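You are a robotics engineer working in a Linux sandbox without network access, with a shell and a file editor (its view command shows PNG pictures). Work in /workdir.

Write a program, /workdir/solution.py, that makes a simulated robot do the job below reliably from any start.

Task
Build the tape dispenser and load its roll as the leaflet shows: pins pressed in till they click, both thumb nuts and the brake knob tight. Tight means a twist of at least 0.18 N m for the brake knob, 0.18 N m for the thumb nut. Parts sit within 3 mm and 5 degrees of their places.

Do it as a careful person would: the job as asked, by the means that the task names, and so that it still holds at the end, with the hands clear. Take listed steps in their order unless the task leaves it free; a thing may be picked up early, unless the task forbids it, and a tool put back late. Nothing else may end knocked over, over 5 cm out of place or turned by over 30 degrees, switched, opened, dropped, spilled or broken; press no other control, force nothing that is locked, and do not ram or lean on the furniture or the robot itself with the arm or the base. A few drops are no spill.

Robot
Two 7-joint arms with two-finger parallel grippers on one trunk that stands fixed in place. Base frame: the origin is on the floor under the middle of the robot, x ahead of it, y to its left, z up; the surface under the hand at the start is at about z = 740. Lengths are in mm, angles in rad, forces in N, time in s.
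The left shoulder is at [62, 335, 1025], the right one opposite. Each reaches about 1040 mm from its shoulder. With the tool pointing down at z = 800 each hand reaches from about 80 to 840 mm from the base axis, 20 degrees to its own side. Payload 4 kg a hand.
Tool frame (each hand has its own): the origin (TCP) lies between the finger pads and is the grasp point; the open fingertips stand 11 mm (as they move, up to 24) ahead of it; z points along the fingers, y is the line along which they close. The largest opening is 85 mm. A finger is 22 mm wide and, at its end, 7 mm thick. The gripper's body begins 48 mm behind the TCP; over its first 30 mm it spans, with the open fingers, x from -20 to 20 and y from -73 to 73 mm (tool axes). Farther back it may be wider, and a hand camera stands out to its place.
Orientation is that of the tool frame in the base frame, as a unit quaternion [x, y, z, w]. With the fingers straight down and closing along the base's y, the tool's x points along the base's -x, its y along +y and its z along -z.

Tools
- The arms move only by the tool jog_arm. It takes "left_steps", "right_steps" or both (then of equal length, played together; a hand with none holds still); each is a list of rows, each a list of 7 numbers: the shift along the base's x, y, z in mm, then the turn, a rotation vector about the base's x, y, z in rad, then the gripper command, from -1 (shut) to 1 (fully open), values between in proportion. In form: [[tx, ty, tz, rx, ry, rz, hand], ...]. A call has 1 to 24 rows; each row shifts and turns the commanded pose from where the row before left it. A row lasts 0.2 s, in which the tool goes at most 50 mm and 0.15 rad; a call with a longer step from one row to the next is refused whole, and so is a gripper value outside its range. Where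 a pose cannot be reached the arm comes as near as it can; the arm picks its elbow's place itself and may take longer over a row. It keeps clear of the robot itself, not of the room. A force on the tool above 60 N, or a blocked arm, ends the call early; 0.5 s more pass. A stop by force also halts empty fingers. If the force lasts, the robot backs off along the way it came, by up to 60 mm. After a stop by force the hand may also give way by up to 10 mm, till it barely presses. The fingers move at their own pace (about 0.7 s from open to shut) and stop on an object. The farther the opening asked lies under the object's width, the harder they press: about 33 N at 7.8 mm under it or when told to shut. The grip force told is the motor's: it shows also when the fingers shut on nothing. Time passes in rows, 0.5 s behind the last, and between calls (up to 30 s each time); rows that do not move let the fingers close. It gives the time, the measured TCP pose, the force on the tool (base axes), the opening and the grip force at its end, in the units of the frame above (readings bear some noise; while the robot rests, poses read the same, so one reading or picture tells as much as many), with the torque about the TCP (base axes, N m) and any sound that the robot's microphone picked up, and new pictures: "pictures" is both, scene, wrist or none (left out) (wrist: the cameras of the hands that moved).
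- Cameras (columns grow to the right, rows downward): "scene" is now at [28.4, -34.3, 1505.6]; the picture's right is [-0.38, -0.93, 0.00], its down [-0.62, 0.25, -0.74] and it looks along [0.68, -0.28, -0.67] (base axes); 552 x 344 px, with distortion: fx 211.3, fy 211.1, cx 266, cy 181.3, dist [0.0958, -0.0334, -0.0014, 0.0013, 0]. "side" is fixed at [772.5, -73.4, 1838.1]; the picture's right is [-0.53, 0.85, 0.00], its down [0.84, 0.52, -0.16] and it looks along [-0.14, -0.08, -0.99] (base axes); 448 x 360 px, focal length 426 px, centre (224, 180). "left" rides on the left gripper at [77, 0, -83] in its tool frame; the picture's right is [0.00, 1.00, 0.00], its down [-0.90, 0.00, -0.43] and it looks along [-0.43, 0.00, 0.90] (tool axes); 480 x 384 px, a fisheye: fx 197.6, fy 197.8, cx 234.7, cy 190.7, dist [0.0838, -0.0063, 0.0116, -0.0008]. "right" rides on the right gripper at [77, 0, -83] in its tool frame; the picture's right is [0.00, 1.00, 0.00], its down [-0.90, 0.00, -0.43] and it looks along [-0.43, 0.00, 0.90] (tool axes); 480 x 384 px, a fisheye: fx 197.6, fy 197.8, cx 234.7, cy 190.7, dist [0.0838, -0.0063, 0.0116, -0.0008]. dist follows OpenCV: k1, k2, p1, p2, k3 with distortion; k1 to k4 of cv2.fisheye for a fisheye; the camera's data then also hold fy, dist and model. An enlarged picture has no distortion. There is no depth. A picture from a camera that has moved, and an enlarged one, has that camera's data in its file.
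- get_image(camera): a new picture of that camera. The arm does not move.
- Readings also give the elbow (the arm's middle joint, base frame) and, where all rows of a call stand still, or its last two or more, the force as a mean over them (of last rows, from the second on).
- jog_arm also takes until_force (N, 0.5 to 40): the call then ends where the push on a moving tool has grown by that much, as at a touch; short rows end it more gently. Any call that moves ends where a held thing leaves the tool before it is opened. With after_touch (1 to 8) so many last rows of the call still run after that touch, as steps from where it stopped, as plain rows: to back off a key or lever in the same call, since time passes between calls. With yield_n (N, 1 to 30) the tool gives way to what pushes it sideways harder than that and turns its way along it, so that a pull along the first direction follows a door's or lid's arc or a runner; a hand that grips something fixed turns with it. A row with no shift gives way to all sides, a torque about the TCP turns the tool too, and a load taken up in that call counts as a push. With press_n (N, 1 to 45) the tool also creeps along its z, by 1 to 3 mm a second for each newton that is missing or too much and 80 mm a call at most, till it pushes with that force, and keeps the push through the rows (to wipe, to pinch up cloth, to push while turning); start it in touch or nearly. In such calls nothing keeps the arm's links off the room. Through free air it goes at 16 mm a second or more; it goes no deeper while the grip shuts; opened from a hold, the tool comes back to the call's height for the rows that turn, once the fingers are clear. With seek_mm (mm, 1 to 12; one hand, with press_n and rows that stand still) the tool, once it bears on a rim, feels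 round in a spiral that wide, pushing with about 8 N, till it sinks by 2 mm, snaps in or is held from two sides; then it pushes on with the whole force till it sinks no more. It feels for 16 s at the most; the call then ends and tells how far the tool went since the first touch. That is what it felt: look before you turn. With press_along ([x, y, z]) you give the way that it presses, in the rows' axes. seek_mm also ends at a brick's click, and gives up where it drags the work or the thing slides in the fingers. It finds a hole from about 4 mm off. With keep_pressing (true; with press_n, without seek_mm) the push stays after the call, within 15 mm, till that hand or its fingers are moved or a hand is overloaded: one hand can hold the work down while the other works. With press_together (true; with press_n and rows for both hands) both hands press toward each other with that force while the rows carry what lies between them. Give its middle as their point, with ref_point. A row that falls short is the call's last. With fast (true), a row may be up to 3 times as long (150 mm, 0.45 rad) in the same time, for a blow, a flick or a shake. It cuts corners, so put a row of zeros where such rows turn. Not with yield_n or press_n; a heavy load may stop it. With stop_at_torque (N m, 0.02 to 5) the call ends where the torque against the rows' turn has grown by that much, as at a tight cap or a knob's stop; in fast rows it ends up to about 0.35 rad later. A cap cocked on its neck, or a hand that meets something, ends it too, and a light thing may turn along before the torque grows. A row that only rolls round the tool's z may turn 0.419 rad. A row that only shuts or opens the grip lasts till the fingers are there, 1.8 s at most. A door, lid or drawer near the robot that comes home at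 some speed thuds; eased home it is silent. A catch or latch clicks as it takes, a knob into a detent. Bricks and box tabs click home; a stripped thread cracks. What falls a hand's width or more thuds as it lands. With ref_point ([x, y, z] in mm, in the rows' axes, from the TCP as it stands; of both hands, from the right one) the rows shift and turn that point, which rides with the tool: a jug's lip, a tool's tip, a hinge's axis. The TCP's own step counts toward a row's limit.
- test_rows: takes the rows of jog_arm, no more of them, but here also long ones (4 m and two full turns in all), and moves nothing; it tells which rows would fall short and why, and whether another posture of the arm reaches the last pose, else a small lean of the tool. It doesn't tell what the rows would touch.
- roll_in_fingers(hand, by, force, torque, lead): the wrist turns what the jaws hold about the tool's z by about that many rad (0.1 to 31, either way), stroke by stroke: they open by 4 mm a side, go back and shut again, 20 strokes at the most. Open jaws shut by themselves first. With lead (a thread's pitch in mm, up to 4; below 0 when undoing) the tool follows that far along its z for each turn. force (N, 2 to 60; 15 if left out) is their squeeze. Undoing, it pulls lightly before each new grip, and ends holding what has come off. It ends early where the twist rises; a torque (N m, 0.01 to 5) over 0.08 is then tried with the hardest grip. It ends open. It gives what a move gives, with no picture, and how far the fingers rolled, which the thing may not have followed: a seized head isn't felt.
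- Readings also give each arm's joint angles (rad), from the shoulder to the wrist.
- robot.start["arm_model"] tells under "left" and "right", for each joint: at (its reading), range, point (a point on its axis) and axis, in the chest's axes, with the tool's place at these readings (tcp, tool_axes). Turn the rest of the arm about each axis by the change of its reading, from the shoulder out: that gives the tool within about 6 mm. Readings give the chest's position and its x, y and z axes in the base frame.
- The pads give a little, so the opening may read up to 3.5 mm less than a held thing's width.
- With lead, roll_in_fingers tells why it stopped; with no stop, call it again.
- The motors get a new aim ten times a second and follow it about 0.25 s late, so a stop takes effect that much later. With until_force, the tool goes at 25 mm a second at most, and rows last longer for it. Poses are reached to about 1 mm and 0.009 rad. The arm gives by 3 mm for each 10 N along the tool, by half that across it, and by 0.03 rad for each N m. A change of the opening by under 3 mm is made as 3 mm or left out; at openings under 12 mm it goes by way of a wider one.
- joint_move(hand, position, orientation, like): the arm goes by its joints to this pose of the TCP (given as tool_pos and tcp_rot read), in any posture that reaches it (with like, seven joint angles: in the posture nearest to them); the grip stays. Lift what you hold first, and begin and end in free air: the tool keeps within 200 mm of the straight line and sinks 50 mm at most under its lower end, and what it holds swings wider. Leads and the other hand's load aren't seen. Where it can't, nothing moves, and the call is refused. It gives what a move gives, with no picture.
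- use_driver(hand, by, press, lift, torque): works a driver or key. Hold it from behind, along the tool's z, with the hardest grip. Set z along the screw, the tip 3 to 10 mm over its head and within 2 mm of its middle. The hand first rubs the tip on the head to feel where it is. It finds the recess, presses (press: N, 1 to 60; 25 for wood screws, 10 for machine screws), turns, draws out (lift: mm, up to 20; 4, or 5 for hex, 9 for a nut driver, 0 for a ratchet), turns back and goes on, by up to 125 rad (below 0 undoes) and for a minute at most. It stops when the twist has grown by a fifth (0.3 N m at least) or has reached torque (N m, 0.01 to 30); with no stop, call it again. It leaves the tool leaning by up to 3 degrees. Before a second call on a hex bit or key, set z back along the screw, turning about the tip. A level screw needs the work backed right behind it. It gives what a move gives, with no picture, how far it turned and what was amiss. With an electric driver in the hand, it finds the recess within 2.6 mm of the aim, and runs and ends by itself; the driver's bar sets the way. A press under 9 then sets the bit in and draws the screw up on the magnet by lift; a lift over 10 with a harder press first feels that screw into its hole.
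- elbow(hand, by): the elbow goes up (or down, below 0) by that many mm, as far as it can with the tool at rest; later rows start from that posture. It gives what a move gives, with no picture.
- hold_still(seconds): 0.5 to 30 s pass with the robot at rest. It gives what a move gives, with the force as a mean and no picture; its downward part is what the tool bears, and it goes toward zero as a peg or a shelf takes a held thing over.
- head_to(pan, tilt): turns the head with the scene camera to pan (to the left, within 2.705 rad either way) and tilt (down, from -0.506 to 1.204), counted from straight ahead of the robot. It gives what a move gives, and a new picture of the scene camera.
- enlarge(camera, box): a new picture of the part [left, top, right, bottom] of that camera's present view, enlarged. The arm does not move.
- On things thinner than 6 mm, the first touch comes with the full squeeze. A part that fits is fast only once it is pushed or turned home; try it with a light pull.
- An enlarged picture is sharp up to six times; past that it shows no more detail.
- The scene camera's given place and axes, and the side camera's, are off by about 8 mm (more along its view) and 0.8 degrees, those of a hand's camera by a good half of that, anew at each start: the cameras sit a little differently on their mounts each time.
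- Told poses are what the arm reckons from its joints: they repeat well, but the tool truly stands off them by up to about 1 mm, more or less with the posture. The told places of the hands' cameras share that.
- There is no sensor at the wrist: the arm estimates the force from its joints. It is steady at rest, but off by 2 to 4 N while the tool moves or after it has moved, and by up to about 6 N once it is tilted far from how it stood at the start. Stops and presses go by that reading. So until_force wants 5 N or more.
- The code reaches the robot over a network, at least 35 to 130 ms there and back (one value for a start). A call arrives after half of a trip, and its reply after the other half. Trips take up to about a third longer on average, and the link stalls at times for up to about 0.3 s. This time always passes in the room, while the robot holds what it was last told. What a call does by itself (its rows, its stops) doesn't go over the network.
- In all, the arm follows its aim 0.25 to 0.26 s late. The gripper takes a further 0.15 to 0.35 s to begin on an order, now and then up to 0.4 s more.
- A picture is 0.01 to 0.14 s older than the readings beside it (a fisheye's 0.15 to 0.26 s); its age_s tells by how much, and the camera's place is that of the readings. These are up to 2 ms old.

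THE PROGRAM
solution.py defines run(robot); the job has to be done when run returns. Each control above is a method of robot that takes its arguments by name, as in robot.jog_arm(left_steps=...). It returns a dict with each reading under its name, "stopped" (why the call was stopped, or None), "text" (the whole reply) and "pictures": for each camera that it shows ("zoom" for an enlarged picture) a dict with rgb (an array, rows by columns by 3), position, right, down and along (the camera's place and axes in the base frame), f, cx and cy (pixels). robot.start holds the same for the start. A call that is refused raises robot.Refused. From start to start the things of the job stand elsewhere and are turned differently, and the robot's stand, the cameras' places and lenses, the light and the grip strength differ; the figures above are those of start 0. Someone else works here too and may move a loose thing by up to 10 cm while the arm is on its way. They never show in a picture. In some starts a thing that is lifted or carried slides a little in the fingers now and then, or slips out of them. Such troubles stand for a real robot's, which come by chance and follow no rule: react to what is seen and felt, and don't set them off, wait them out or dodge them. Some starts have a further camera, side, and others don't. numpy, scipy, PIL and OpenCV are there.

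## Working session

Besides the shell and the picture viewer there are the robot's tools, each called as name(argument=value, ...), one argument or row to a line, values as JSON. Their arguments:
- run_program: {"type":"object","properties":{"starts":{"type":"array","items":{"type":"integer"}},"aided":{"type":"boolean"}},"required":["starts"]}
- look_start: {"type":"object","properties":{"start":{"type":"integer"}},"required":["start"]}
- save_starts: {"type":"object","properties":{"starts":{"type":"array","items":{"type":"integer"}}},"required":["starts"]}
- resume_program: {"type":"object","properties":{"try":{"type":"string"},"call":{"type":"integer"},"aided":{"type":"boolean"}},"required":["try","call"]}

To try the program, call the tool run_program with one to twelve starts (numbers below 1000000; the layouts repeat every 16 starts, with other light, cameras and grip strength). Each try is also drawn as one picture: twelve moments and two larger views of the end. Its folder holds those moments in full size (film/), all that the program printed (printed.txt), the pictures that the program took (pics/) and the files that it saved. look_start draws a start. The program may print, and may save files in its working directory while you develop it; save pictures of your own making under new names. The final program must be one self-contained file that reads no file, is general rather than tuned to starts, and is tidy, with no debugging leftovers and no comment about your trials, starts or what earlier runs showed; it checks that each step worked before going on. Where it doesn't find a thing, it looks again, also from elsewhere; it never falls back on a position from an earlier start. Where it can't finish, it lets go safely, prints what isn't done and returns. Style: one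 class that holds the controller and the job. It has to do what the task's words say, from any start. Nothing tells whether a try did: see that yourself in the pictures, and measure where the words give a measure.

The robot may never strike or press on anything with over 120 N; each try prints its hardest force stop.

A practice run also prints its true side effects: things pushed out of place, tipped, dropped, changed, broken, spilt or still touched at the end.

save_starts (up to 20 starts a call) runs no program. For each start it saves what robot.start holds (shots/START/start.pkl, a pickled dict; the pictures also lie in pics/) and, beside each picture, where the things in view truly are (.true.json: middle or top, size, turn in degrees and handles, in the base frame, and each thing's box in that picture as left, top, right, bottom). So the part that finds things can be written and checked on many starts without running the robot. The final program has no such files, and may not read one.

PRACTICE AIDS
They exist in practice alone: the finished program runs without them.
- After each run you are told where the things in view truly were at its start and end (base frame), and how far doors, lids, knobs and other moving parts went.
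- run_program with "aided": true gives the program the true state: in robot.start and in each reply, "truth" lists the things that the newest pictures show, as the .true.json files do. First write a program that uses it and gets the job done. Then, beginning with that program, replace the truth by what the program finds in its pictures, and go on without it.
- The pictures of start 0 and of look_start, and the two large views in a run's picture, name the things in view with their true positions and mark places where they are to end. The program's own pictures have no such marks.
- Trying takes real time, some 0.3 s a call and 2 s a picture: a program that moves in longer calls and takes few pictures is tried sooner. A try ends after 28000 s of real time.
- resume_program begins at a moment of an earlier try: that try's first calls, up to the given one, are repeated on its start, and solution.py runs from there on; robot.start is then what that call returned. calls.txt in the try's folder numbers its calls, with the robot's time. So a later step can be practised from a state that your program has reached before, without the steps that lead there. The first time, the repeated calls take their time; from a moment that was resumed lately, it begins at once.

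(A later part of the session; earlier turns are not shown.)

```bash
cd /workdir && cat src/e_find.py src/e_plan.py
```

```text
# ----------------------------------------------------------------------------
# Finding things in pictures
# ----------------------------------------------------------------------------


def read_board(view, kit, bodies, usual=None):
    """Notes the board's colour in a view, and how many pixels a mm of it takes."""
    pixels = np.stack(np.meshgrid(*(np.arange(4, n, 12) for n in view.size)), axis=-1).reshape(-1, 2)
    floor, rgb, eye = on_level(view, pixels, kit[2, 3]), view.rgb[pixels[:, 1], pixels[:, 0]], view.T[:3, 3]
    plain = (np.ptp(np.log(rgb + 8), axis=-1) < 0.75) & (distance(BOARD, apply(inv(kit), floor)) < 1)
    plain[plain] = ~hidden([view.fingers, *bodies], floor[plain] + UP, eye)
    view.board = np.median(rgb[plain], axis=0) if plain.sum() > 60 or usual is None else usual
    view.scale = view.f / min(np.median(norm(floor - eye)), 600)


def plate_guesses(view, level):
    """Poses of the orange patches in a view that have the side plate's size."""
    mask = cv2.morphologyEx((likeness(view, "orange") > 0.5).astype(np.uint8), cv2.MORPH_OPEN, np.ones((5, 5)))
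    rated = []
    for contour in cv2.findContours(mask, cv2.RETR_EXTERNAL, cv2.CHAIN_APPROX_NONE)[0]:
        flat = on_level(view, contour[:, 0], level + 6)[:, :2].astype(np.float32)
        middle, (a, b), turn = cv2.minAreaRect(flat)
        misfit = abs(min(a, b) - 116) + abs(max(a, b) - 220)
        if misfit < 70:
            yaw = wrap(2 * deg(turn + 90 * (a > b))) / 2
            rated.append((misfit, pose((*middle, level), UP * yaw)))
    return [T for _, T in sorted(rated, key=lambda r: r[0])]


def fit(views, solids, T, others, slack, spans, pivot=None, step=2.0):
    """Moves solids until their edges lie on those in the views. `slack` is how far
    they may be from T, along and about the axes of `pivot`; `spans` are the
    ever shorter distances (mm) over which edges are looked for."""
    pivot = pose(body(solids, T).mid) if pivot is None else pivot
    rest = inv(pivot) @ T
    x, slack = np.zeros(6), np.array(slack)

    def placed(x):
        return pivot @ pose(x[:3], x[3:]) @ rest

    def residuals(x):
        now = placed(x)
        return np.concatenate([misses(e, now) for e in edges])

    for span in spans:
        edges = [seen_edges(v, solids, placed(x), [v.fingers, *others], step) for v in views]
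        edges = [match_edges(e, max(span * e.scale, 1.5)) for e in edges if len(e.own)]
        if edges:
            weights = np.concatenate([e.strength * np.where(e.rim, 0.3, 0.15) for e in edges])
            x = robust_solve(residuals, weights, lambda x: x / slack, x, max(0.5, 0.3 * span * edges[0].scale))
    return placed(x)


def calibrate(views, plate):
    """The camera's true place on the hand and the side plate's pose, from views of
    the plate: first by its orange outline alone, then by all its edges."""
    slack = np.concatenate([[6, 6, 6, 0.012, 0.012, 0.012], [20, 20, 3, 1e-4, 1e-4, 0.1],
                            np.tile([0.3, 0.3, 0.3, 0.001, 0.001, 0.001], len(views))])
    x = np.zeros(len(slack))

    def placed(x):
        for view, sway in zip(views, x[12:].reshape(-1, 6)):
            view.T = nudged(view.tool, sway) @ nudged(CAMERA_MOUNT, x[:6])
        return nudged(plate, x[6:12])

    def residuals(x):
        T = placed(x)
        return np.concatenate([misses(e, T) for e in edges])

    for span, rough in ((25, True), (12, True), (5, True), (3, True), (3, False), (2, False), (1.5, False),
                        (1, False), (0.5, False)):
        T = placed(x)
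        solids = SIDE_PLATE[:1] if rough else SIDE_PLATE
        edges = [seen_edges(v, solids, T, [body(NEST, T), v.fingers], 2.0) for v in views]
        edges = [match_edges(e, max(span * e.scale, 1.5), np.dstack([likeness(e.view, "orange")] * 2) if rough else None)
                 for e in edges if len(e.own)]
        weights = np.concatenate([e.strength * (e.outer if rough else 1) for e in edges])
        x = robust_solve(residuals, 0.3 * weights, lambda x: x / slack, x, max(0.5, span))
    return nudged(CAMERA_MOUNT, x[:6]), placed(x)


def edge_share(views, solids, T, others, within_mm=0.5):
    """The share of a thing's edges that show just where they should."""
    hits = []
    for view in views:
        e = seen_edges(view, solids, T, [view.fingers, *others], 2.0)
        if len(e.own):
            tolerance = max(within_mm * e.scale, 1.0)
            match_edges(e, 2 * tolerance)
            hits.append(e.strength * np.exp(-0.5 * (e.shift / tolerance) ** 2))
    return np.concatenate(hits).mean() if hits else 0.0


def best_fit(views, kind, guesses, doubts, others, slack, pivot):
    """The best fit from some guesses at a part's pose, and its edge share. A guess has to be
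    better by its doubt than the first, which is the expected one."""
    others = [b for b in others if clearance([b], guesses[0][None, :3, 3], 300.0)[0] < kind.reach + 60]
    rough = [edge_share(views, kind.solids, T, others, 1.2) - 0.5 * doubt for T, doubt in zip(guesses, doubts)]
    fits = []
    for i in {0, *np.argsort(rough)[-5:]}:
        T = fit(views, kind.solids, guesses[i], others, slack, (2.5, 1.5, 1, 0.5), pivot)
        fits.append((T, edge_share(views, kind.solids, T, others), doubts[i]))
    return max(fits, key=lambda f: f[1] - f[2])[:2]


def fit_between_pads(view, kind, T, pads, others):
    """A held part can only have slid along the pads, most likely lengthwise, and swung between them."""
    slides = np.array(list(itertools.product((0, -3, 3), (0, -8, -6, -4, -2, 2, 4, 6, 8, 10, 12, 14), (0, -0.12, 0.12))))
    guesses = [pads @ pose((x, 0, z), (0, swing, 0)) @ inv(pads) @ T for x, z, swing in slides]
    doubts = np.abs(slides) @ (0.025, 0.003, 0.3) + 0.05 * slides.any(axis=1)
    return best_fit([view], kind, guesses, doubts, others, (0.4, 0.3, 0.8, 0.006, 0.015, 0.006), pads)


def fit_on_post(views, kind, T, others):
    """A part on its post can only sit too high."""
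    guesses = [shifted(T, UP * z) for z in (0, 3, 6, 9)]
    return best_fit(views, kind, guesses, (0, 0.06, 0.07, 0.08), others, (0.4, 0.4, 1.5, 0.005, 0.005, 0.01),
                    pose(apply(T, kind.mid)))


def rating(views, kind, T, others):
    """How well the views bear out a part at a pose (about 0.8 if it is there): its edges
    show, and its colour lies inside its outline but not outside."""
    steps = []
    for view in views:
        e = seen_edges(view, kind.solids, T, [view.fingers, *others], 3.0)
        if e.outer.any():
            sides = e.pixels[e.outer] + np.array([-1, 1])[:, None, None] * max(1.2 * e.scale, 2.2) * e.normal[e.outer]
            inside, outside = sample(likeness(view, kind.colour), sides)
            steps.append(inside - outside)
    contrast = np.concatenate(steps).mean() if steps else 0.0
    return 0.65 * edge_share(views, kind.solids, T, others) + 0.35 * contrast


def unexplained(view, colour, bodies):
    """The likeness to a colour, but for what known bodies cover."""
    covered = np.zeros(view.rgb.shape[:2], np.uint8)
    for b in bodies:
        for s in b.solids:
            if s.kind != "hole" and b.reach < 300:
                pixels = project(view, apply(b.T, np.vstack([c[0] for c in creases(s, 4)])))
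                cv2.fillConvexPoly(covered, cv2.convexHull(np.clip(pixels, -5000, 5000).astype(np.int32)), 1)
    return likeness(view, colour) * (1 - cv2.dilate(covered, np.ones((5, 5))))


def spots(views, kind, bodies, kit, area):
    """Places in an area of the kit's frame where a part's colour gathers, best first."""
    (x0, x1), (y0, y1) = np.clip(area[0], -250, 230), np.clip(area[1], -540, 540)
    xy = np.stack(np.meshgrid(np.arange(x0, x1, 2.0), np.arange(y0, y1, 2.0)), axis=-1)
    maps = [unexplained(view, kind.colour, bodies) for view in views]
    size, best = min(kind.reach, 1.2 * max(s.half[:2].max() for s in kind.solids if s.kind != "hole")) / 2, 0
    beyond = circle(0.7 * kind.reach + 3, 0, (0, 0), 1e3)[0][:, :2]
    for level in (-3, 10, 24, kind.height):
        points = apply(kit, np.dstack([xy, np.full(xy.shape[:2], level)]))
        total, count = 0, 0
        for view, image in zip(views, maps):
            pixels = project(view, points)
            seen = within(view, pixels)
            here = cv2.GaussianBlur(sample(image, pixels) * seen, (0, 0), 0.6 * size)
            around = [ndimage.shift(here, d, order=0, mode="nearest") for d in beyond]
            blob = here - np.max([a + b for a, b in zip(around[:6], around[6:])], axis=0) / 2
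            total, count = total + seen * np.sqrt(np.maximum(blob, 0)), count + seen
        best = np.maximum(best, total / (count + 0.5))
    peaks = (best >= ndimage.maximum_filter(best, int(2 * size) + 5)) & (best > 0.15)
    return [apply(kit, (*p, 0)) for p in xy[peaks][np.argsort(-best[peaks])]]


def attitudes(kind):
    """The ways in which a part may stand, lean or lie."""
    if kind.round:
        tilts = deg([0, 13, 27, 42, 58, 74, 90] + ([] if kind.flips else [106, 122, 138, 153, 167, 180]))
        return [pose(turn=UP * a) @ pose(turn=(0, tilt, 0)) for tilt in tilts
                for a in np.arange(0, 2 * np.pi - 0.1, 0.26 / max(np.sin(tilt), 0.01))]
    faces = [(0, 0, 0), (0, np.pi / 2, 0), (np.pi / 2, 0, 0)] if kind.flips else [(0, 0, 0), (np.pi, 0, 0)]
    leans = [(0, 0, 0), (0.24, 0, 0), (-0.24, 0, 0), (0, 0.24, 0), (0, -0.24, 0)]
    return [pose(turn=UP * a) @ pose(turn=lean) @ pose(turn=face) for face in faces
            for lean in leans[:1 if any(face) and kind.flips else 5]
            for a in np.arange(0, np.pi * (1 if kind.flips else 2), np.pi / 18)]


def evidence(view, colour, centre, cell, half):
    """Around a point, in cells of `cell` mm and for 16 directions: how strong an edge
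    lies across that direction, and how much of the colour ends there."""
    zoom = cell * view.f / norm(centre - view.T[:3, 3])
    corner = project(view, centre) - half * zoom
    grid = corner + zoom * np.stack(np.meshgrid(*[np.arange(2 * half + 1)] * 2), axis=-1)
    soft, like = (sample(cv2.GaussianBlur(a, (0, 0), 0.5 * zoom), grid) for a in (view.soft, likeness(view, colour)))
    gy, gx = np.gradient(soft, axis=(0, 1))
    edges, ends = [], []
    for a in np.arange(16) * np.pi / 8:
        c, s = np.cos(a), np.sin(a)
        across = np.maximum(norm(c * gx + s * gy) - 0.7 * norm(c * gy - s * gx), 0)
        edges.append(cv2.GaussianBlur(across / (across + 0.06), (0, 0), 0.6))
        inside, outside = (ndimage.shift(like, (k * s, k * c), order=1) for k in (1.8, -1.8))
        ends.append(inside - outside)
    return Bag(view=view, corner=corner, zoom=zoom, maps=np.array([edges, ends]) * within(view, grid))


def scan(views, kind, foot, bodies, radius):
    """Tries a part in every attitude near a point on the board; the poses, best first."""
    cell = np.clip(kind.reach / 16, 1.0, 2.2)
    sway = int((radius + 16) / cell)
    half = sway + int((1.35 * kind.reach + 20) / cell)
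    fields = [evidence(view, kind.colour, foot + UP * 15, cell, half) for view in views]
    shifts = lattice((-radius, radius), (-radius, radius), (0, 0), cell)
    shifts = np.vstack([shifts + UP * z for z in range(-12, 9, 4)])
    rated, screens = [], [b for b in bodies if b.reach < 300]
    for A in attitudes(kind):
        lowest = apply(A, kind.skin - kind.mid)[:, 2].min()
        T = shifted(A @ pose(-kind.mid), foot - UP * lowest)
        mid, total = apply(T, kind.mid), np.zeros(len(shifts))
        for f in fields:
            e = seen_edges(f.view, kind.solids, T, screens, 3 * cell)
            if not e.outer.any():
                continue
            col, row = np.clip(np.round((e.pixels - f.corner) / f.zoom) - sway, 0, 2 * (half - sway)).astype(int).T
            way = np.round(np.arctan2(e.normal[:, 1], e.normal[:, 0]) * 8 / np.pi).astype(int) % 16
            windows = np.lib.stride_tricks.sliding_window_view(f.maps, (2 * sway + 1,) * 2, axis=(2, 3))
            score = 1.5 * windows[0, way, row, col].mean(axis=0) + windows[1, way, row, col][e.outer].mean(axis=0)
            moved = (project(f.view, mid + shifts) - project(f.view, mid)) / f.zoom + sway
            total += sample(score.astype(np.float32), moved[None])[0]
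        rated.append((total.max(), shifted(T, shifts[total.argmax()])))
    return [T for _, T in sorted(rated, key=lambda r: -r[0])]


def turn_between(kind, A, B):
    """The angle between two poses of a part, its symmetry aside."""
    if kind.round:
        a = angle(A[:3, 2], B[:3, 2])
        return min(a, np.pi - a) if kind.flips else a
    return min(norm(offset(A, B @ twin)[3:]) for twin in kind.twins)


def levelled(kind, T, board):
    """The nearest pose in which a part stands or lies level on the board or the table."""
    up = T[2, :3] * (np.abs(T[2, :3]) == np.abs(T[2, :3]).max())
    if kind.round and not up[2]:
        up = T[2, :3] * (1, 1, 0)
    up, mid = T[:3, :3] @ up, apply(T, kind.mid)
    T = pose(mid, unit(np.cross(up, UP)) * angle(up, UP)) @ shifted(T, -mid)
    lowest = apply(T, kind.skin)[:, 2].min()
    return shifted(T, UP * (board - lowest - BOARD_THICKNESS * (lowest < board - BOARD_THICKNESS / 2)))


def search(views, kind, foot, bodies, radius=18.0):
    """The best pose of a part near a point on the board, and its rating."""
    views = [v for v in views if within(v, project(v, foot + UP * 10), -10)]
    if not views:
        return None, 0.0
    bodies = [b for b in bodies if clearance([b], foot[None], 200.0)[0] < kind.reach + 90]
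    poses = scan(views, kind, foot, bodies, radius)
    again = np.append(apply(poses[0], kind.mid)[:2], foot[2])
    if norm(again - foot) > 9:
        poses = scan(views, kind, again, bodies, 10.0)
    rated = []
    for candidates, count, slack, bonus in (
            (poses, 5, (5, 5, 4 if len(views) > 1 else 1.5, 0.15, 0.15, 0.15), 0.0),
            ([levelled(kind, T, foot[2]) for T in poses[:30]], 3, (5, 5, 0.5, 0.001, 0.001, 0.15), 0.04)):
        tried = []
        for T in candidates:
            if len(tried) < count and all(turn_between(kind, T, t) > min(0.42, 12 / kind.reach) for t in tried):
                tried.append(T)
                T = fit(views, kind.solids, T, bodies, slack, (4, 2.5, 1.5, 1, 0.6))
                unsupported = max(abs(clearance(bodies, apply(T, kind.skin)).min()) - 2, 0)
                rated.append((T, rating(views, kind, T, bodies) + bonus - 0.03 * unsupported))
    return max(rated, key=lambda r: r[1])


# ----------------------------------------------------------------------------
# Choosing a grasp that serves both for taking a part and for putting it down
# ----------------------------------------------------------------------------


def loose_gap(width):
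    """The least opening at which the jaws are free of a part."""
    return float(np.clip(width + 8, 14, OPEN))


def standoff(kind, T, tool):
    """How far the tool has to go back for its fingertips to be well clear of a part."""
    own = apply(inv(tool) @ T, kind.skin)
    return fingertip(20) - own[np.abs(own[:, 0]) < 15, 2].min(initial=fingertip(20)) + 18


def grasps(kind):
    """Tool poses in a part's frame, with the jaws' width, the lean from the part's
    axis, whether the tool is on that axis, and a cost for how poor the hold is."""
    if not hasattr(kind, "grasps"):
        rows = []
        for turn, aside, width, low, high, half in kind.holds:
            tip, middle = fingertip(width), (low + high) / 2
            patch = lattice((-half, half), (0, 0), (low, high), 1.0)
            wanted = min(0.8 * (high - low), 17)
            hull = hull_points(loose_gap(width))
            for side, lean, across, depth in itertools.product(
                    (0, np.pi)[:2 if len(kind.twins) == 1 else 1], deg(np.arange(-172.5, 181, 7.5)),
                    (0, -4, 4, -8, 8), np.arange(-6, 17, 1.5 if high - low < 16 else 3)):
                tool = pose(UP * middle) @ pointing_down(side, lean) @ pose((across, 0, depth - tip))
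                x, _, z = apply(inv(tool), patch).T
                held = (np.abs(x) <= 10) & (z <= tip - 0.5) & (z >= tip - 30)
                length = np.ptp(patch[held, 2]) if held.any() else 0
                tool = pose(turn=UP * turn) @ shifted(tool, (0, aside, 0))
                if length >= 0.55 * wanted and distance(kind.solids, apply(tool, hull)).min() > 3:
                    cost = (3 * max(1 - length / wanted, 0) + 0.05 * abs(x[held].mean()) + 0.03 * abs(across)
                            + 0.02 * abs(tip - z[held].mean() - 9) + (width > 60))
                    rows.append((tool, width, lean, across == 0 and abs(lean) < 0.01, cost))
        tools, widths, leans, coaxial, costs = map(np.array, zip(*rows))
        kind.grasps = Bag(tools=tools, widths=widths, leans=leans, coaxial=coaxial, costs=costs)
    return kind.grasps


def strain(arm, tools, rise):
    """A cost for how awkward tool poses are for an arm, also `rise` mm higher; inf if out of reach."""
    joints, room = posture(arm, tools)
    room = np.minimum(room, posture(arm, pose(UP * rise) @ tools)[1])
    lean, roll = angle(tools[..., :3, 2], -UP), np.abs(np.arcsin(np.clip(tools[..., 2, 1], -1, 1)))
    cost = 4 * np.maximum(0.2 - room, 0) + 0.8 * lean ** 2 + 2 * roll + 0.1 * joints[..., 6] ** 2
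    return np.where((room > 0) & (lean < deg(68)), cost, np.inf)


def crowding(tools, width, world):
    """A cost for how near the hand comes to other things, shut on a part and loose; inf if too near."""
    gaps = (width, loose_gap(width))
    pads = spread(tools, np.vstack([pad_points(g) for g in gaps]))
    hull = spread(tools, hull_points(gaps[1]))
    room = np.minimum(clearance(world, pads, 8.0).min(axis=1), clearance(world, hull, 11.0).min(axis=1) - 3)
    ground = clearance([b for b in world if b.reach < 300], pads, 8.0).min(axis=1)
    return np.where(room > 0.9, 0.6 * np.maximum(2 - room, 0) + 0.02 * (8 - ground) ** 2 + 0.03 * (8 - room), np.inf)


def cheapest(tools, costs, width, world):
    """The index and cost of the best of some tool poses, crowding included."""
    best = (None, np.inf)
    order = np.argsort(costs)
    for chunk in np.split(order, range(8, len(order), 16)):
        chunk = chunk[costs[chunk] < best[1]]
        if len(chunk):
            total = costs[chunk] + crowding(tools[chunk], width, world)
            best = min(best, (chunk[total.argmin()], total.min()), key=lambda b: b[1])
    return best


def squared_up(kind, T):
    """A round part's pose, spun so that its y axis is level."""
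    up = T[2, :3] if abs(T[2, 2]) < 0.995 else T[0, :3]
    return T @ pose(turn=UP * np.arctan2(up[1], up[0])) if kind.round else T


def best_move(arm, kind, T, targets, target_costs, grasp_costs, rise, world):
    """The cheapest way to take a part at T and bring it to one of the target poses."""
    g = grasps(kind)
    usable = np.flatnonzero(np.isfinite(grasp_costs))
    sources = squared_up(kind, T) @ kind.twins
    picks = sources @ g.tools[usable, None]
    pick_costs = strain(arm, picks, 60)
    reached = np.isfinite(pick_costs.min(axis=1))
    usable, picks, pick_costs = usable[reached], picks[reached], pick_costs[reached]
    places = targets @ g.tools[usable, None]
    place_costs = strain(arm, places, rise) + target_costs
    own = (g.costs + grasp_costs)[usable]
    bounds = own + pick_costs.min(axis=1) + place_costs.min(axis=1)
    best = Bag(cost=np.inf)
    for i in np.argsort(bounds):
        if bounds[i] >= best.cost - 0.15:
            break
        width = g.widths[usable[i]]
        a, taking = cheapest(picks[i], pick_costs[i], width, world)
        if own[i] + taking + place_costs[i].min() < best.cost:
            b, putting = cheapest(places[i], place_costs[i], width, world)
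            if own[i] + taking + putting < best.cost:
                best = Bag(cost=own[i] + taking + putting, width=width, source=sources[a],
                           grasp=g.tools[usable[i]], target=targets[b], choice=b)
    return best
```

```bash
cd /workdir && cat src/f_ctl.py src/g_job.py
```

```text
# ----------------------------------------------------------------------------
# The controller and the job
# ----------------------------------------------------------------------------

HOVER = 14.0
TWIST = 0.33
STILL = np.zeros(6)


def twist_reached(reply):
    """The twist (N m) at which a call of roll_in_fingers ended, or 0."""
    if "rose to the torque" in reply["text"]:
        return TWIST
    told = re.search(r"at about ([0-9.]+) N m", reply["text"])
    return float(told[1]) if told else 0.0


class Setback(Exception):
    """A step did not work out; it may be tried again."""


class DispenserBuilder:
    """Builds the tape dispenser with two arms and their hand cameras."""

    def __init__(self, robot):
        self.robot = robot
        self.state = dict(robot.start)
        chest = np.array(robot.start["chest position"])
        self.arm = {h: arm_lengths(robot.start["arm_model"][h], chest) for h in HANDS}
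        self.lens = {h: robot.start["pictures"][h] for h in HANDS}
        self.mount = {h: CAMERA_MOUNT for h in HANDS}
        self.opening = {h: OPEN for h in HANDS}
        self.active = None
        self.kit = pose((600, 0, TABLE_Z + BOARD_THICKNESS))
        self.plate = None
        self.reckoning = {}
        self.board_colour = {}
        self.parts = [Bag(kind=k, goal=pose(goal), store=store and pose(store), T=None, seat=None, done=False,
                          last_seen=None, mistaken=[]) for k, goal, store in STEPS]
        self.held = None

    # ---- moving ------------------------------------------------------------

    def call(self, control, **arguments):
        try:
            reply = getattr(self.robot, control)(**arguments)
        except self.robot.Refused as why:
            raise Setback(f"{control} was refused ({why})") from why
        self.state.update(reply)
        return reply

    def tool(self, hand):
        turn = Rotation.from_quat(self.state[f"{hand}_tcp_rot"]).as_rotvec()
        return pose(self.state[f"{hand}_tool_pos"], turn)

    def gap(self, hand):
        return self.state[f"{hand}_finger_gap"]

    def jog(self, hand, steps, **options):
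        """Plays steps (shift and turn) with the present grip; returns the last reply."""
        grip = float(np.clip(2 * self.opening[hand] / OPEN - 1, -1, 1))
        rows = [[*map(float, step), grip] for step in steps]
        for first in range(0, len(rows), 24):
            reply = self.call("jog_arm", pictures="none", **{f"{hand}_steps": rows[first:first + 24]}, **options)
            if reply["stopped"] or "out of reach" in reply["text"]:
                break
        return reply

    def set_opening(self, hand, opening):
        self.opening[hand] = opening
        self.jog(hand, [STILL])

    def follow(self, hand, corners, shift=45.0, turn=0.14, **options):
        """Goes in straight lines through poses, and rests briefly at each."""
        last, steps = self.tool(hand), []
        for corner in corners:
            for T in between(self.arm[hand], last, corner, shift, turn):
                steps.append(offset(last, T))
                last = T
            steps.append(STILL)
        return self.jog(hand, steps, **options)

    def is_at(self, hand, T, tolerance=4.0):
        miss = offset(self.tool(hand), T)
        return norm(miss[:3]) < tolerance and norm(miss[3:]) < 0.04

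    def swing_to(self, hand, T):
        """Goes by the joints, into the elbow-up posture."""
        self.call("joint_move", hand=hand, position=T[:3, 3].tolist(),
                  orientation=Rotation.from_matrix(T[:3, :3]).as_quat().tolist(),
                  like=posture(self.arm[hand], T)[0].tolist())

    def rest_pose(self, hand):
        side = self.arm[hand].side
        return pose((380, 470 * side, TABLE_Z + 290)) @ pointing_down(0.4 * side)

    def use(self, hand):
        """Only one arm is over the table at a time, and places are by its own reckoning."""
        other = self.active
        if other not in (None, hand):
            self.travel(other, self.rest_pose(other))
            self.reckoning[other] = self.kit, self.plate
            self.kit, self.plate = self.reckoning.get(hand, self.reckoning[other])
        self.active = hand

    def world(self, without=None):
        """What the hand has to keep off, and what may hide a part."""
        fixed = [body(s, self.kit) for s in (TABLE, BOARD, NEST, *HOLDERS)]
        fixed.append(body(LEAFLET, self.kit @ LEAFLET_POSE))
        if self.plate is not None and without is not SIDE_PLATE:
            fixed.append(body(SIDE_PLATE, self.plate))
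        held = self.held.part if self.held else None
        return fixed + [body(p.kind.solids, p.T if p.seat is None else self.plate @ p.seat) for p in self.parts
                        if p.T is not None and p is not without and p is not held]

    def room(self, hand, poses, world):
        """The least distance of the hand, and what it holds, from the world at each pose."""
        points = [pad_points(self.gap(hand)), hull_points(self.gap(hand))]
        if self.held and hand == self.held.hand:
            points.append(apply(self.held.T, self.held.part.kind.skin))
        return clearance(world, spread(np.array(poses), np.vstack(points))).min(axis=1)

    def route(self, hand, goal):
        """The lowest way to a pose that keeps clear of everything."""
        arm, start, world = self.arm[hand], self.tool(hand), self.world()
        needed = min(20.0, self.room(hand, [start, goal], world).min() - 1.5)
        for level in (None, 110, 140, 170, 200, 240):
            corners = [goal]
            if level:
                corners = [pulled_in(arm, shifted(T, UP * max(self.kit[2, 3] + level - T[2, 3], 0)))
                           for T in (start, goal)] + corners
            legs = [between(arm, a, b, 10, 0.1) for a, b in zip([start] + corners, corners)]
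            crossing = 20.0 if level else needed
            if all(self.room(hand, leg, world).min() >= (crossing if i == 1 else needed)
                   for i, leg in enumerate(legs)):
                break
        return [b for a, b in zip([start] + corners, corners) if norm(offset(a, b)) > 0.02] or [goal]

    def travel(self, hand, goal):
        """Goes to a pose in free air. If the joints run out on the way, the arm
        changes its posture high over the table and comes down from there."""
        pace = dict(shift=30.0, turn=0.12) if self.held else {}
        for attempt in range(3):
            self.follow(hand, self.route(hand, goal), **pace)
            self.check_hold()
            if self.is_at(hand, goal):
                return
            if attempt or self.state["stopped"] or "out of reach" in self.state["text"]:
                high = [pulled_in(self.arm[hand], shifted(T, UP * max(self.kit[2, 3] + 230 - T[2, 3], 0)))
                        for T in (self.tool(hand), goal)]
                self.follow(hand, high[:1], **pace)
                try:
                    self.swing_to(hand, high[1])
                except Setback:
                    self.swing_to(hand, self.rest_pose(hand))
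        raise Setback("the arm did not get to a pose")

    # ---- looking -----------------------------------------------------------

    def picture(self, hand, points, margin=0.0):
        """An enlarged picture that takes in the given points, and `margin` mm around them."""
        lens, tool = self.lens[hand], self.tool(hand)
        p = apply(inv(tool @ self.mount[hand]), points)
        flat = np.clip(p[:, :2] / np.maximum(p[:, 2:], 1), -1.6, 1.6)
        mid = (flat.max(axis=0) + flat.min(axis=0)) / 2
        half = max(np.ptp(flat, axis=0).max() / 2 + margin / max(p[:, 2].mean(), 50), 0.19)
        corners = mid + half * np.array([[-1, -1], [1, -1], [-1, 1], [1, 1]])
        K = np.array([[lens["f"], 0, lens["cx"]], [0, lens["fy"], lens["cy"]], [0, 0, 1]])
        u, v = cv2.fisheye.distortPoints(corners[None], K, np.array(lens["dist"], float))[0].T
        height, width = lens["rgb"].shape[:2]
        left, top = np.clip([max(u[0], u[2]), max(v[0], v[1])], 0, (width - 40, height - 40))
        right, bottom = np.clip([min(u[1], u[3]), min(v[2], v[3])], (left + 40, top + 40), (width, height))
        reply = self.robot.enlarge(camera=hand, box=[int(round(b)) for b in (left, top, right, bottom)])
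        view = make_view(reply["pictures"]["zoom"], tool, self.mount[hand])
        view.hand, view.fingers = hand, body(finger_solids(self.gap(hand) - 1.8 * bool(self.held)) + PALM, tool)
        read_board(view, self.kit, self.world(), self.board_colour.get(hand))
        self.board_colour[hand] = view.board
        self.keep(view)  #dev
        return view

    def camera_pose(self, target, heading, lean, aside, distance):
        """The tool pose that sees a target from a distance, `aside` rad off the
        tool's z toward the fingers."""
        T = pointing_down(heading, lean)
        ray = T[:3, :3] @ (-np.sin(aside), 0, np.cos(aside))
        return shifted(T, target - distance * ray - T[:3, :3] @ CAMERA_MOUNT[:3, 3])

    def view_from(self, hand, T, points, margin=0.0):
        self.use(hand)
        if not self.is_at(hand, T, 0.1):
            self.travel(hand, pulled_in(self.arm[hand], T))
        self.jog(hand, [STILL])
        return self.picture(hand, points, margin)

    def stations(self, hand, target, distance, part=None):
        """Two tool poses that see a target from well different sides, with nothing in the way."""
        arm, world = self.arm[hand], self.world(part)
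        bearing = np.arctan2(*(target - arm.shoulder)[1::-1])
        tools = np.array([self.camera_pose(target, bearing + heading, lean, aside, distance * farther)
                          for heading in np.arange(-1.5, 1.6, 0.5) for lean in (0, 0.3, 0.6, 0.9)
                          for aside in (0.0, 0.2, 0.4) for farther in (1, 1.35)])
        eyes = (tools @ CAMERA_MOUNT)[:, :3, 3]
        ring = circle(12, 0, (0, 0), 20)[0] + target
        blocked = np.array([hidden([b for b in world if b.reach < 300], ring, eye).mean() for eye in eyes])
        slant = angle(eyes - target, UP)
        costs = (0.5 * strain(arm, tools, 0) + 3 * blocked + norm(eyes - target) / distance
                 + 4 * (slant - 0.5) ** 2 + 0.5 * np.maximum(30 - self.room(hand, tools, self.world()), 0))
        pairs = costs[:, None] + costs + 6 * np.maximum(0.8 - angle(eyes[:, None] - target, eyes - target), 0)
        pair = tools[list(np.unravel_index(pairs.argmin(), pairs.shape))]
        return sorted(pair, key=lambda T: norm(offset(self.tool(hand), T) * (1, 1, 1, 200, 200, 200)))

    def tile_views(self, hand, ahead=-90):
        """Wide pictures of this hand's half of the board, each from two places."""
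        side, views = self.arm[hand].side, []
        stations = [self.kit @ pose((ahead, side * y, 300)) @ pointing_down(0, 0.12) for y in (120, 380)]
        for station in sorted(stations, key=lambda T: norm(T[:3, 3] - self.tool(hand)[:3, 3])):
            inner, outer = (apply(self.kit, lattice((-230, 220), (side * y - 170, side * y + 170), (0, 0), 450))
                            for y in (100, 380))
            views += [self.view_from(hand, station, inner), self.picture(hand, outer)]
        return views

    def plate_views(self, hand, turn):
        """The side plate from several heights and sides."""
        target, arm = apply(self.plate, (0, 0, 20)), self.arm[hand]
        bearing = np.arctan2(*(target - arm.shoulder)[1::-1]) + turn
        corners = apply(self.plate, lattice((-70, 70), (-122, 122), (0, 0), 300))
        return [self.view_from(hand, self.camera_pose(target, bearing + heading, lean, aside, far), corners)
                for heading, lean, aside, far in ((-1.5, 0, 0.3, 250), (-1.0, 0.45, 0, 270), (0, 0.1, 0.1, 360),
                                                  (0, 0.55, -0.05, 280), (1.5, 0, 0.3, 250))]

    # ---- finding -----------------------------------------------------------

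    def find_plate(self):
        for hand, y in (("right", -60), ("left", 120), ("right", -260), ("left", 320)):
            view = self.view_from(hand, pose((500, y, TABLE_Z + 310)) @ pointing_down(0, 0.12),
                                  lattice((380, 820), (y - 330, y + 330), (TABLE_Z, TABLE_Z), 700))
            for guess in plate_guesses(view, self.kit[2, 3]):
                guess = fit([view], SIDE_PLATE + NEST, guess, [], (5, 5, 5, 0.01, 0.01, 0.03), (6, 4, 3))
                if guess[0, 3] < 780 and edge_share([view], SIDE_PLATE + NEST, guess, []) > 0.4:
                    self.kit = self.plate = pose((*guess[:2, 3], self.kit[2, 3]), UP * offset(np.eye(4), guess)[5])
                    return
        raise Setback("the side plate was not found")

    def learn_hand(self, hand):
        """Finds where this hand's camera sits, and where the kit is by this arm's reckoning."""
        for turn in (0, 0.2, -0.2):
            views = self.plate_views(hand, turn)
            mount, plate = calibrate(views, self.plate)
            if edge_share(views, SIDE_PLATE, plate, [body(NEST, plate)]) > 0.62:
                self.mount[hand], self.kit, self.plate = mount, plate, plate
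                tiles = self.tile_views(hand)
                self.kit = fit(tiles, BOARD + NEST + sum(HOLDERS, []), plate, [body(SIDE_PLATE, plate)],
                               (1, 1, 0.3, 1e-4, 1e-4, 0.005), (3, 2, 1), pivot=plate, step=5.0)
                return tiles
        raise Setback(f"the {hand} camera could not be lined up")

    def survey(self, views, area=((-250, 230), (-540, 540))):
        """Looks in wide views for every loose part whose place is not known."""
        for part in sorted(self.parts, key=lambda p: -np.sort(np.ptp(p.kind.skin, axis=0))[1:].prod()):
            if part.T is None:
                world, best = self.world(), 0.42
                for foot in spots(views, part.kind, world, self.kit, area)[:4]:
                    if any(norm(foot - seen) < 25 for seen in part.mistaken):
                        continue
                    good = [v for v in views if within(v, project(v, foot + UP * 20), 12)]
                    nearest = min(good or views, key=lambda v: norm(v.T[:3, 3] - foot))
                    T, score = search([v for v in good if v.hand == nearest.hand][:3], part.kind, foot, world)
                    if score > best:
                        part.T, best = T, score
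                    if best > 0.62:
                        break

    def look_for(self, part):
        """Looks for a part that is not where it was thought: round that place, then all over."""
        if part.last_seen is not None:
            hand, middle = self.active, np.append(part.last_seen[:2], self.kit[2, 3])
            area = lattice((-160, 160), (-160, 160), (0, 0), 400) + middle
            views = [self.view_from(hand, T, area) for T in self.stations(hand, middle, 330)]
            x, y, _ = apply(inv(self.kit), middle)
            self.survey(views, ((x - 160, x + 160), (y - 160, y + 160)))
        for ahead in (-150, -30):
            for hand in sorted(HANDS, key=lambda h: h != self.active):
                if part.T is None:
                    self.survey(self.tile_views(hand, ahead))
        if part.T is None:
            part.mistaken.clear()
            raise Setback("it was not found")

    def lose(self, part, place):
        part.T, part.seat, part.last_seen = None, None, place

    def inspect(self, part, hand):
        """Measures a loose part from close by, with the hand that is to take it."""
        self.use(hand)
        kind, world = part.kind, self.world(part)
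        mid = apply(part.T, kind.mid)
        area = lattice(*[(-kind.reach - 14, kind.reach + 14)] * 2, (0, 0), 400) + mid
        views = [self.view_from(hand, T, area)
                 for T in self.stations(hand, mid, 150 + 1.3 * kind.reach, part)]
        foot = np.append(mid[:2], self.kit[2, 3])
        if part.store is not None and norm(offset(part.T, self.kit @ part.store)[:3]) < 6:
            slack = (2, 2, 0.5, 0.002, 0.002, 0.002) if kind is WASHER else (1, 1, 0.5, 0.015, 0.015, 0.03)
            T = fit(views, kind.solids, self.kit @ part.store, world, slack, (3, 2, 1, 0.5), self.kit @ part.store)
            share = edge_share(views, kind.solids, T, world)
            self.note("stored", kind.name, offset(self.kit @ part.store, T), share)  #dev
            if share > 0.45:
                part.T = T
                return
        T, score = search(views, kind, foot, world, 12.0)
        self.note("inspected", kind.name, offset(part.T, T)[:3] if T is not None else None, score, np.degrees(angle(T[:3, 2], UP)) if T is not None else None)  #dev
        if score < 0.52:
            part.mistaken.append(foot)
            self.lose(part, foot)
            raise Setback("it is not where it was seen")
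        part.T = T

    # ---- planning ----------------------------------------------------------

    def resting_places(self, part, hand, upright):
        """Poses in which a hand can leave a part clear on the board, with their costs."""
        kind, world = part.kind, [b for b in self.world(part) if b.reach < 300]
        radius = np.abs(kind.skin[:, :2]).max()
        places = apply(self.kit, lattice((BOARD_X[0] + radius + 12, BOARD_X[1] - 60), (-370, 370), (0, 0), 15))
        room = clearance(world, places + UP * 6, 200.0) - radius
        tools = np.array([pose(p + UP * 60) @ pointing_down() for p in places])
        reach = {h: posture(self.arm[h], tools)[1] > 0.15 for h in HANDS}
        costs = (0.0015 * norm(places - (self.plate @ part.goal)[:3, 3]) + 0.02 * np.maximum(70 - room, 0)
                 + 0.5 * ~reach[hand] + 0.8 * ~(reach["left"] & reach["right"]))
        chosen = []
        for i in np.argsort(costs):
            if room[i] > 14 and len(chosen) < 8 and all(norm(places[i] - places[j]) > 55 for j in chosen):
                chosen.append(i)
        faces = [np.eye(4)] if upright else [
            pose(UP * np.abs(kind.skin[:, 0]).max(), (0, s * np.pi / 2, 0)) @ pose(-kind.mid) for s in (-1, 1)]
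        faces = [pose(turn=UP * a) @ face for a in np.arange(12) * np.pi / 6 for face in faces]
        targets = np.array([shifted(face, places[i]) for i in chosen for face in faces]).reshape(-1, 4, 4)
        clear = clearance(world, spread(targets, kind.skin), 12.0).min(axis=1) > 9
        return targets[clear], np.repeat(costs[chosen], len(faces))[clear]

    def seats(self, part):
        """The poses, in the plate's frame, in which a part may be let go at its goal, with their costs."""
        lifts = (0, 2, 4) if part.kind is WASHER else (0,)
        seats = np.array([pose(UP * lift) @ part.goal @ twin for lift in lifts
                          for twin in part.kind.twins if twin[2, 2] > 0])
        return seats, 0.3 * (seats[:, 2, 3] - part.goal[2, 3])

    def move_to_goal(self, part, T, hand):
        kind, g = part.kind, grasps(part.kind)
        seats, costs = self.seats(part)
        allowed = g.coaxial if kind.screws else np.abs(g.leans) < deg(31 if kind.stands else 65)
        move = best_move(self.arm[hand], kind, T, self.plate @ seats, costs, np.where(allowed, 2 * g.leans ** 2, np.inf),
                         kind.entry + HOVER - part.goal[2, 3], self.world(part))
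        move.final = True
        return move

    def move_to_board(self, part, T, hand, upright):
        """A move to a resting place from which the part can be taken further."""
        targets, costs = self.resting_places(part, hand, upright)
        for _ in range(4):
            if not len(targets):
                break
            move = best_move(self.arm[hand], part.kind, T, targets, costs, 0 * grasps(part.kind).costs, 40,
                             self.world(part))
            move.final = False
            if np.isinf(move.cost) or self.plan(part, move.target, 1 if upright else 2):
                return move
            keep = norm(targets[:, :3, 3] - move.target[:3, 3]) > 30
            keep |= angle(targets[:, :3, 1], move.target[:3, 1]) > (4 if part.kind.round and upright else 1)
            targets, costs = targets[keep], costs[keep]
        return Bag(cost=np.inf)

    def plan(self, part, T, most=3):
        """The next move of a part that lies at T, of `most` moves: to its goal if one grasp allows
        it, else to a place where it stands upright or, failing that, lies on its side."""
        ways = (lambda hand: self.move_to_goal(part, T, hand),
                lambda hand: self.move_to_board(part, T, hand, part.kind.stands),
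                lambda hand: self.move_to_board(part, T, hand, False))
        for way in ways[:most]:
            moves = {hand: way(hand) for hand in HANDS}
            hand = min(HANDS, key=lambda h: moves[h].cost + 0.6 * (h != self.active))
            if np.isfinite(moves[hand].cost):
                moves[hand].hand, moves[hand].seat = hand, inv(self.plate) @ moves[hand].target
                return moves[hand]
        return None
```

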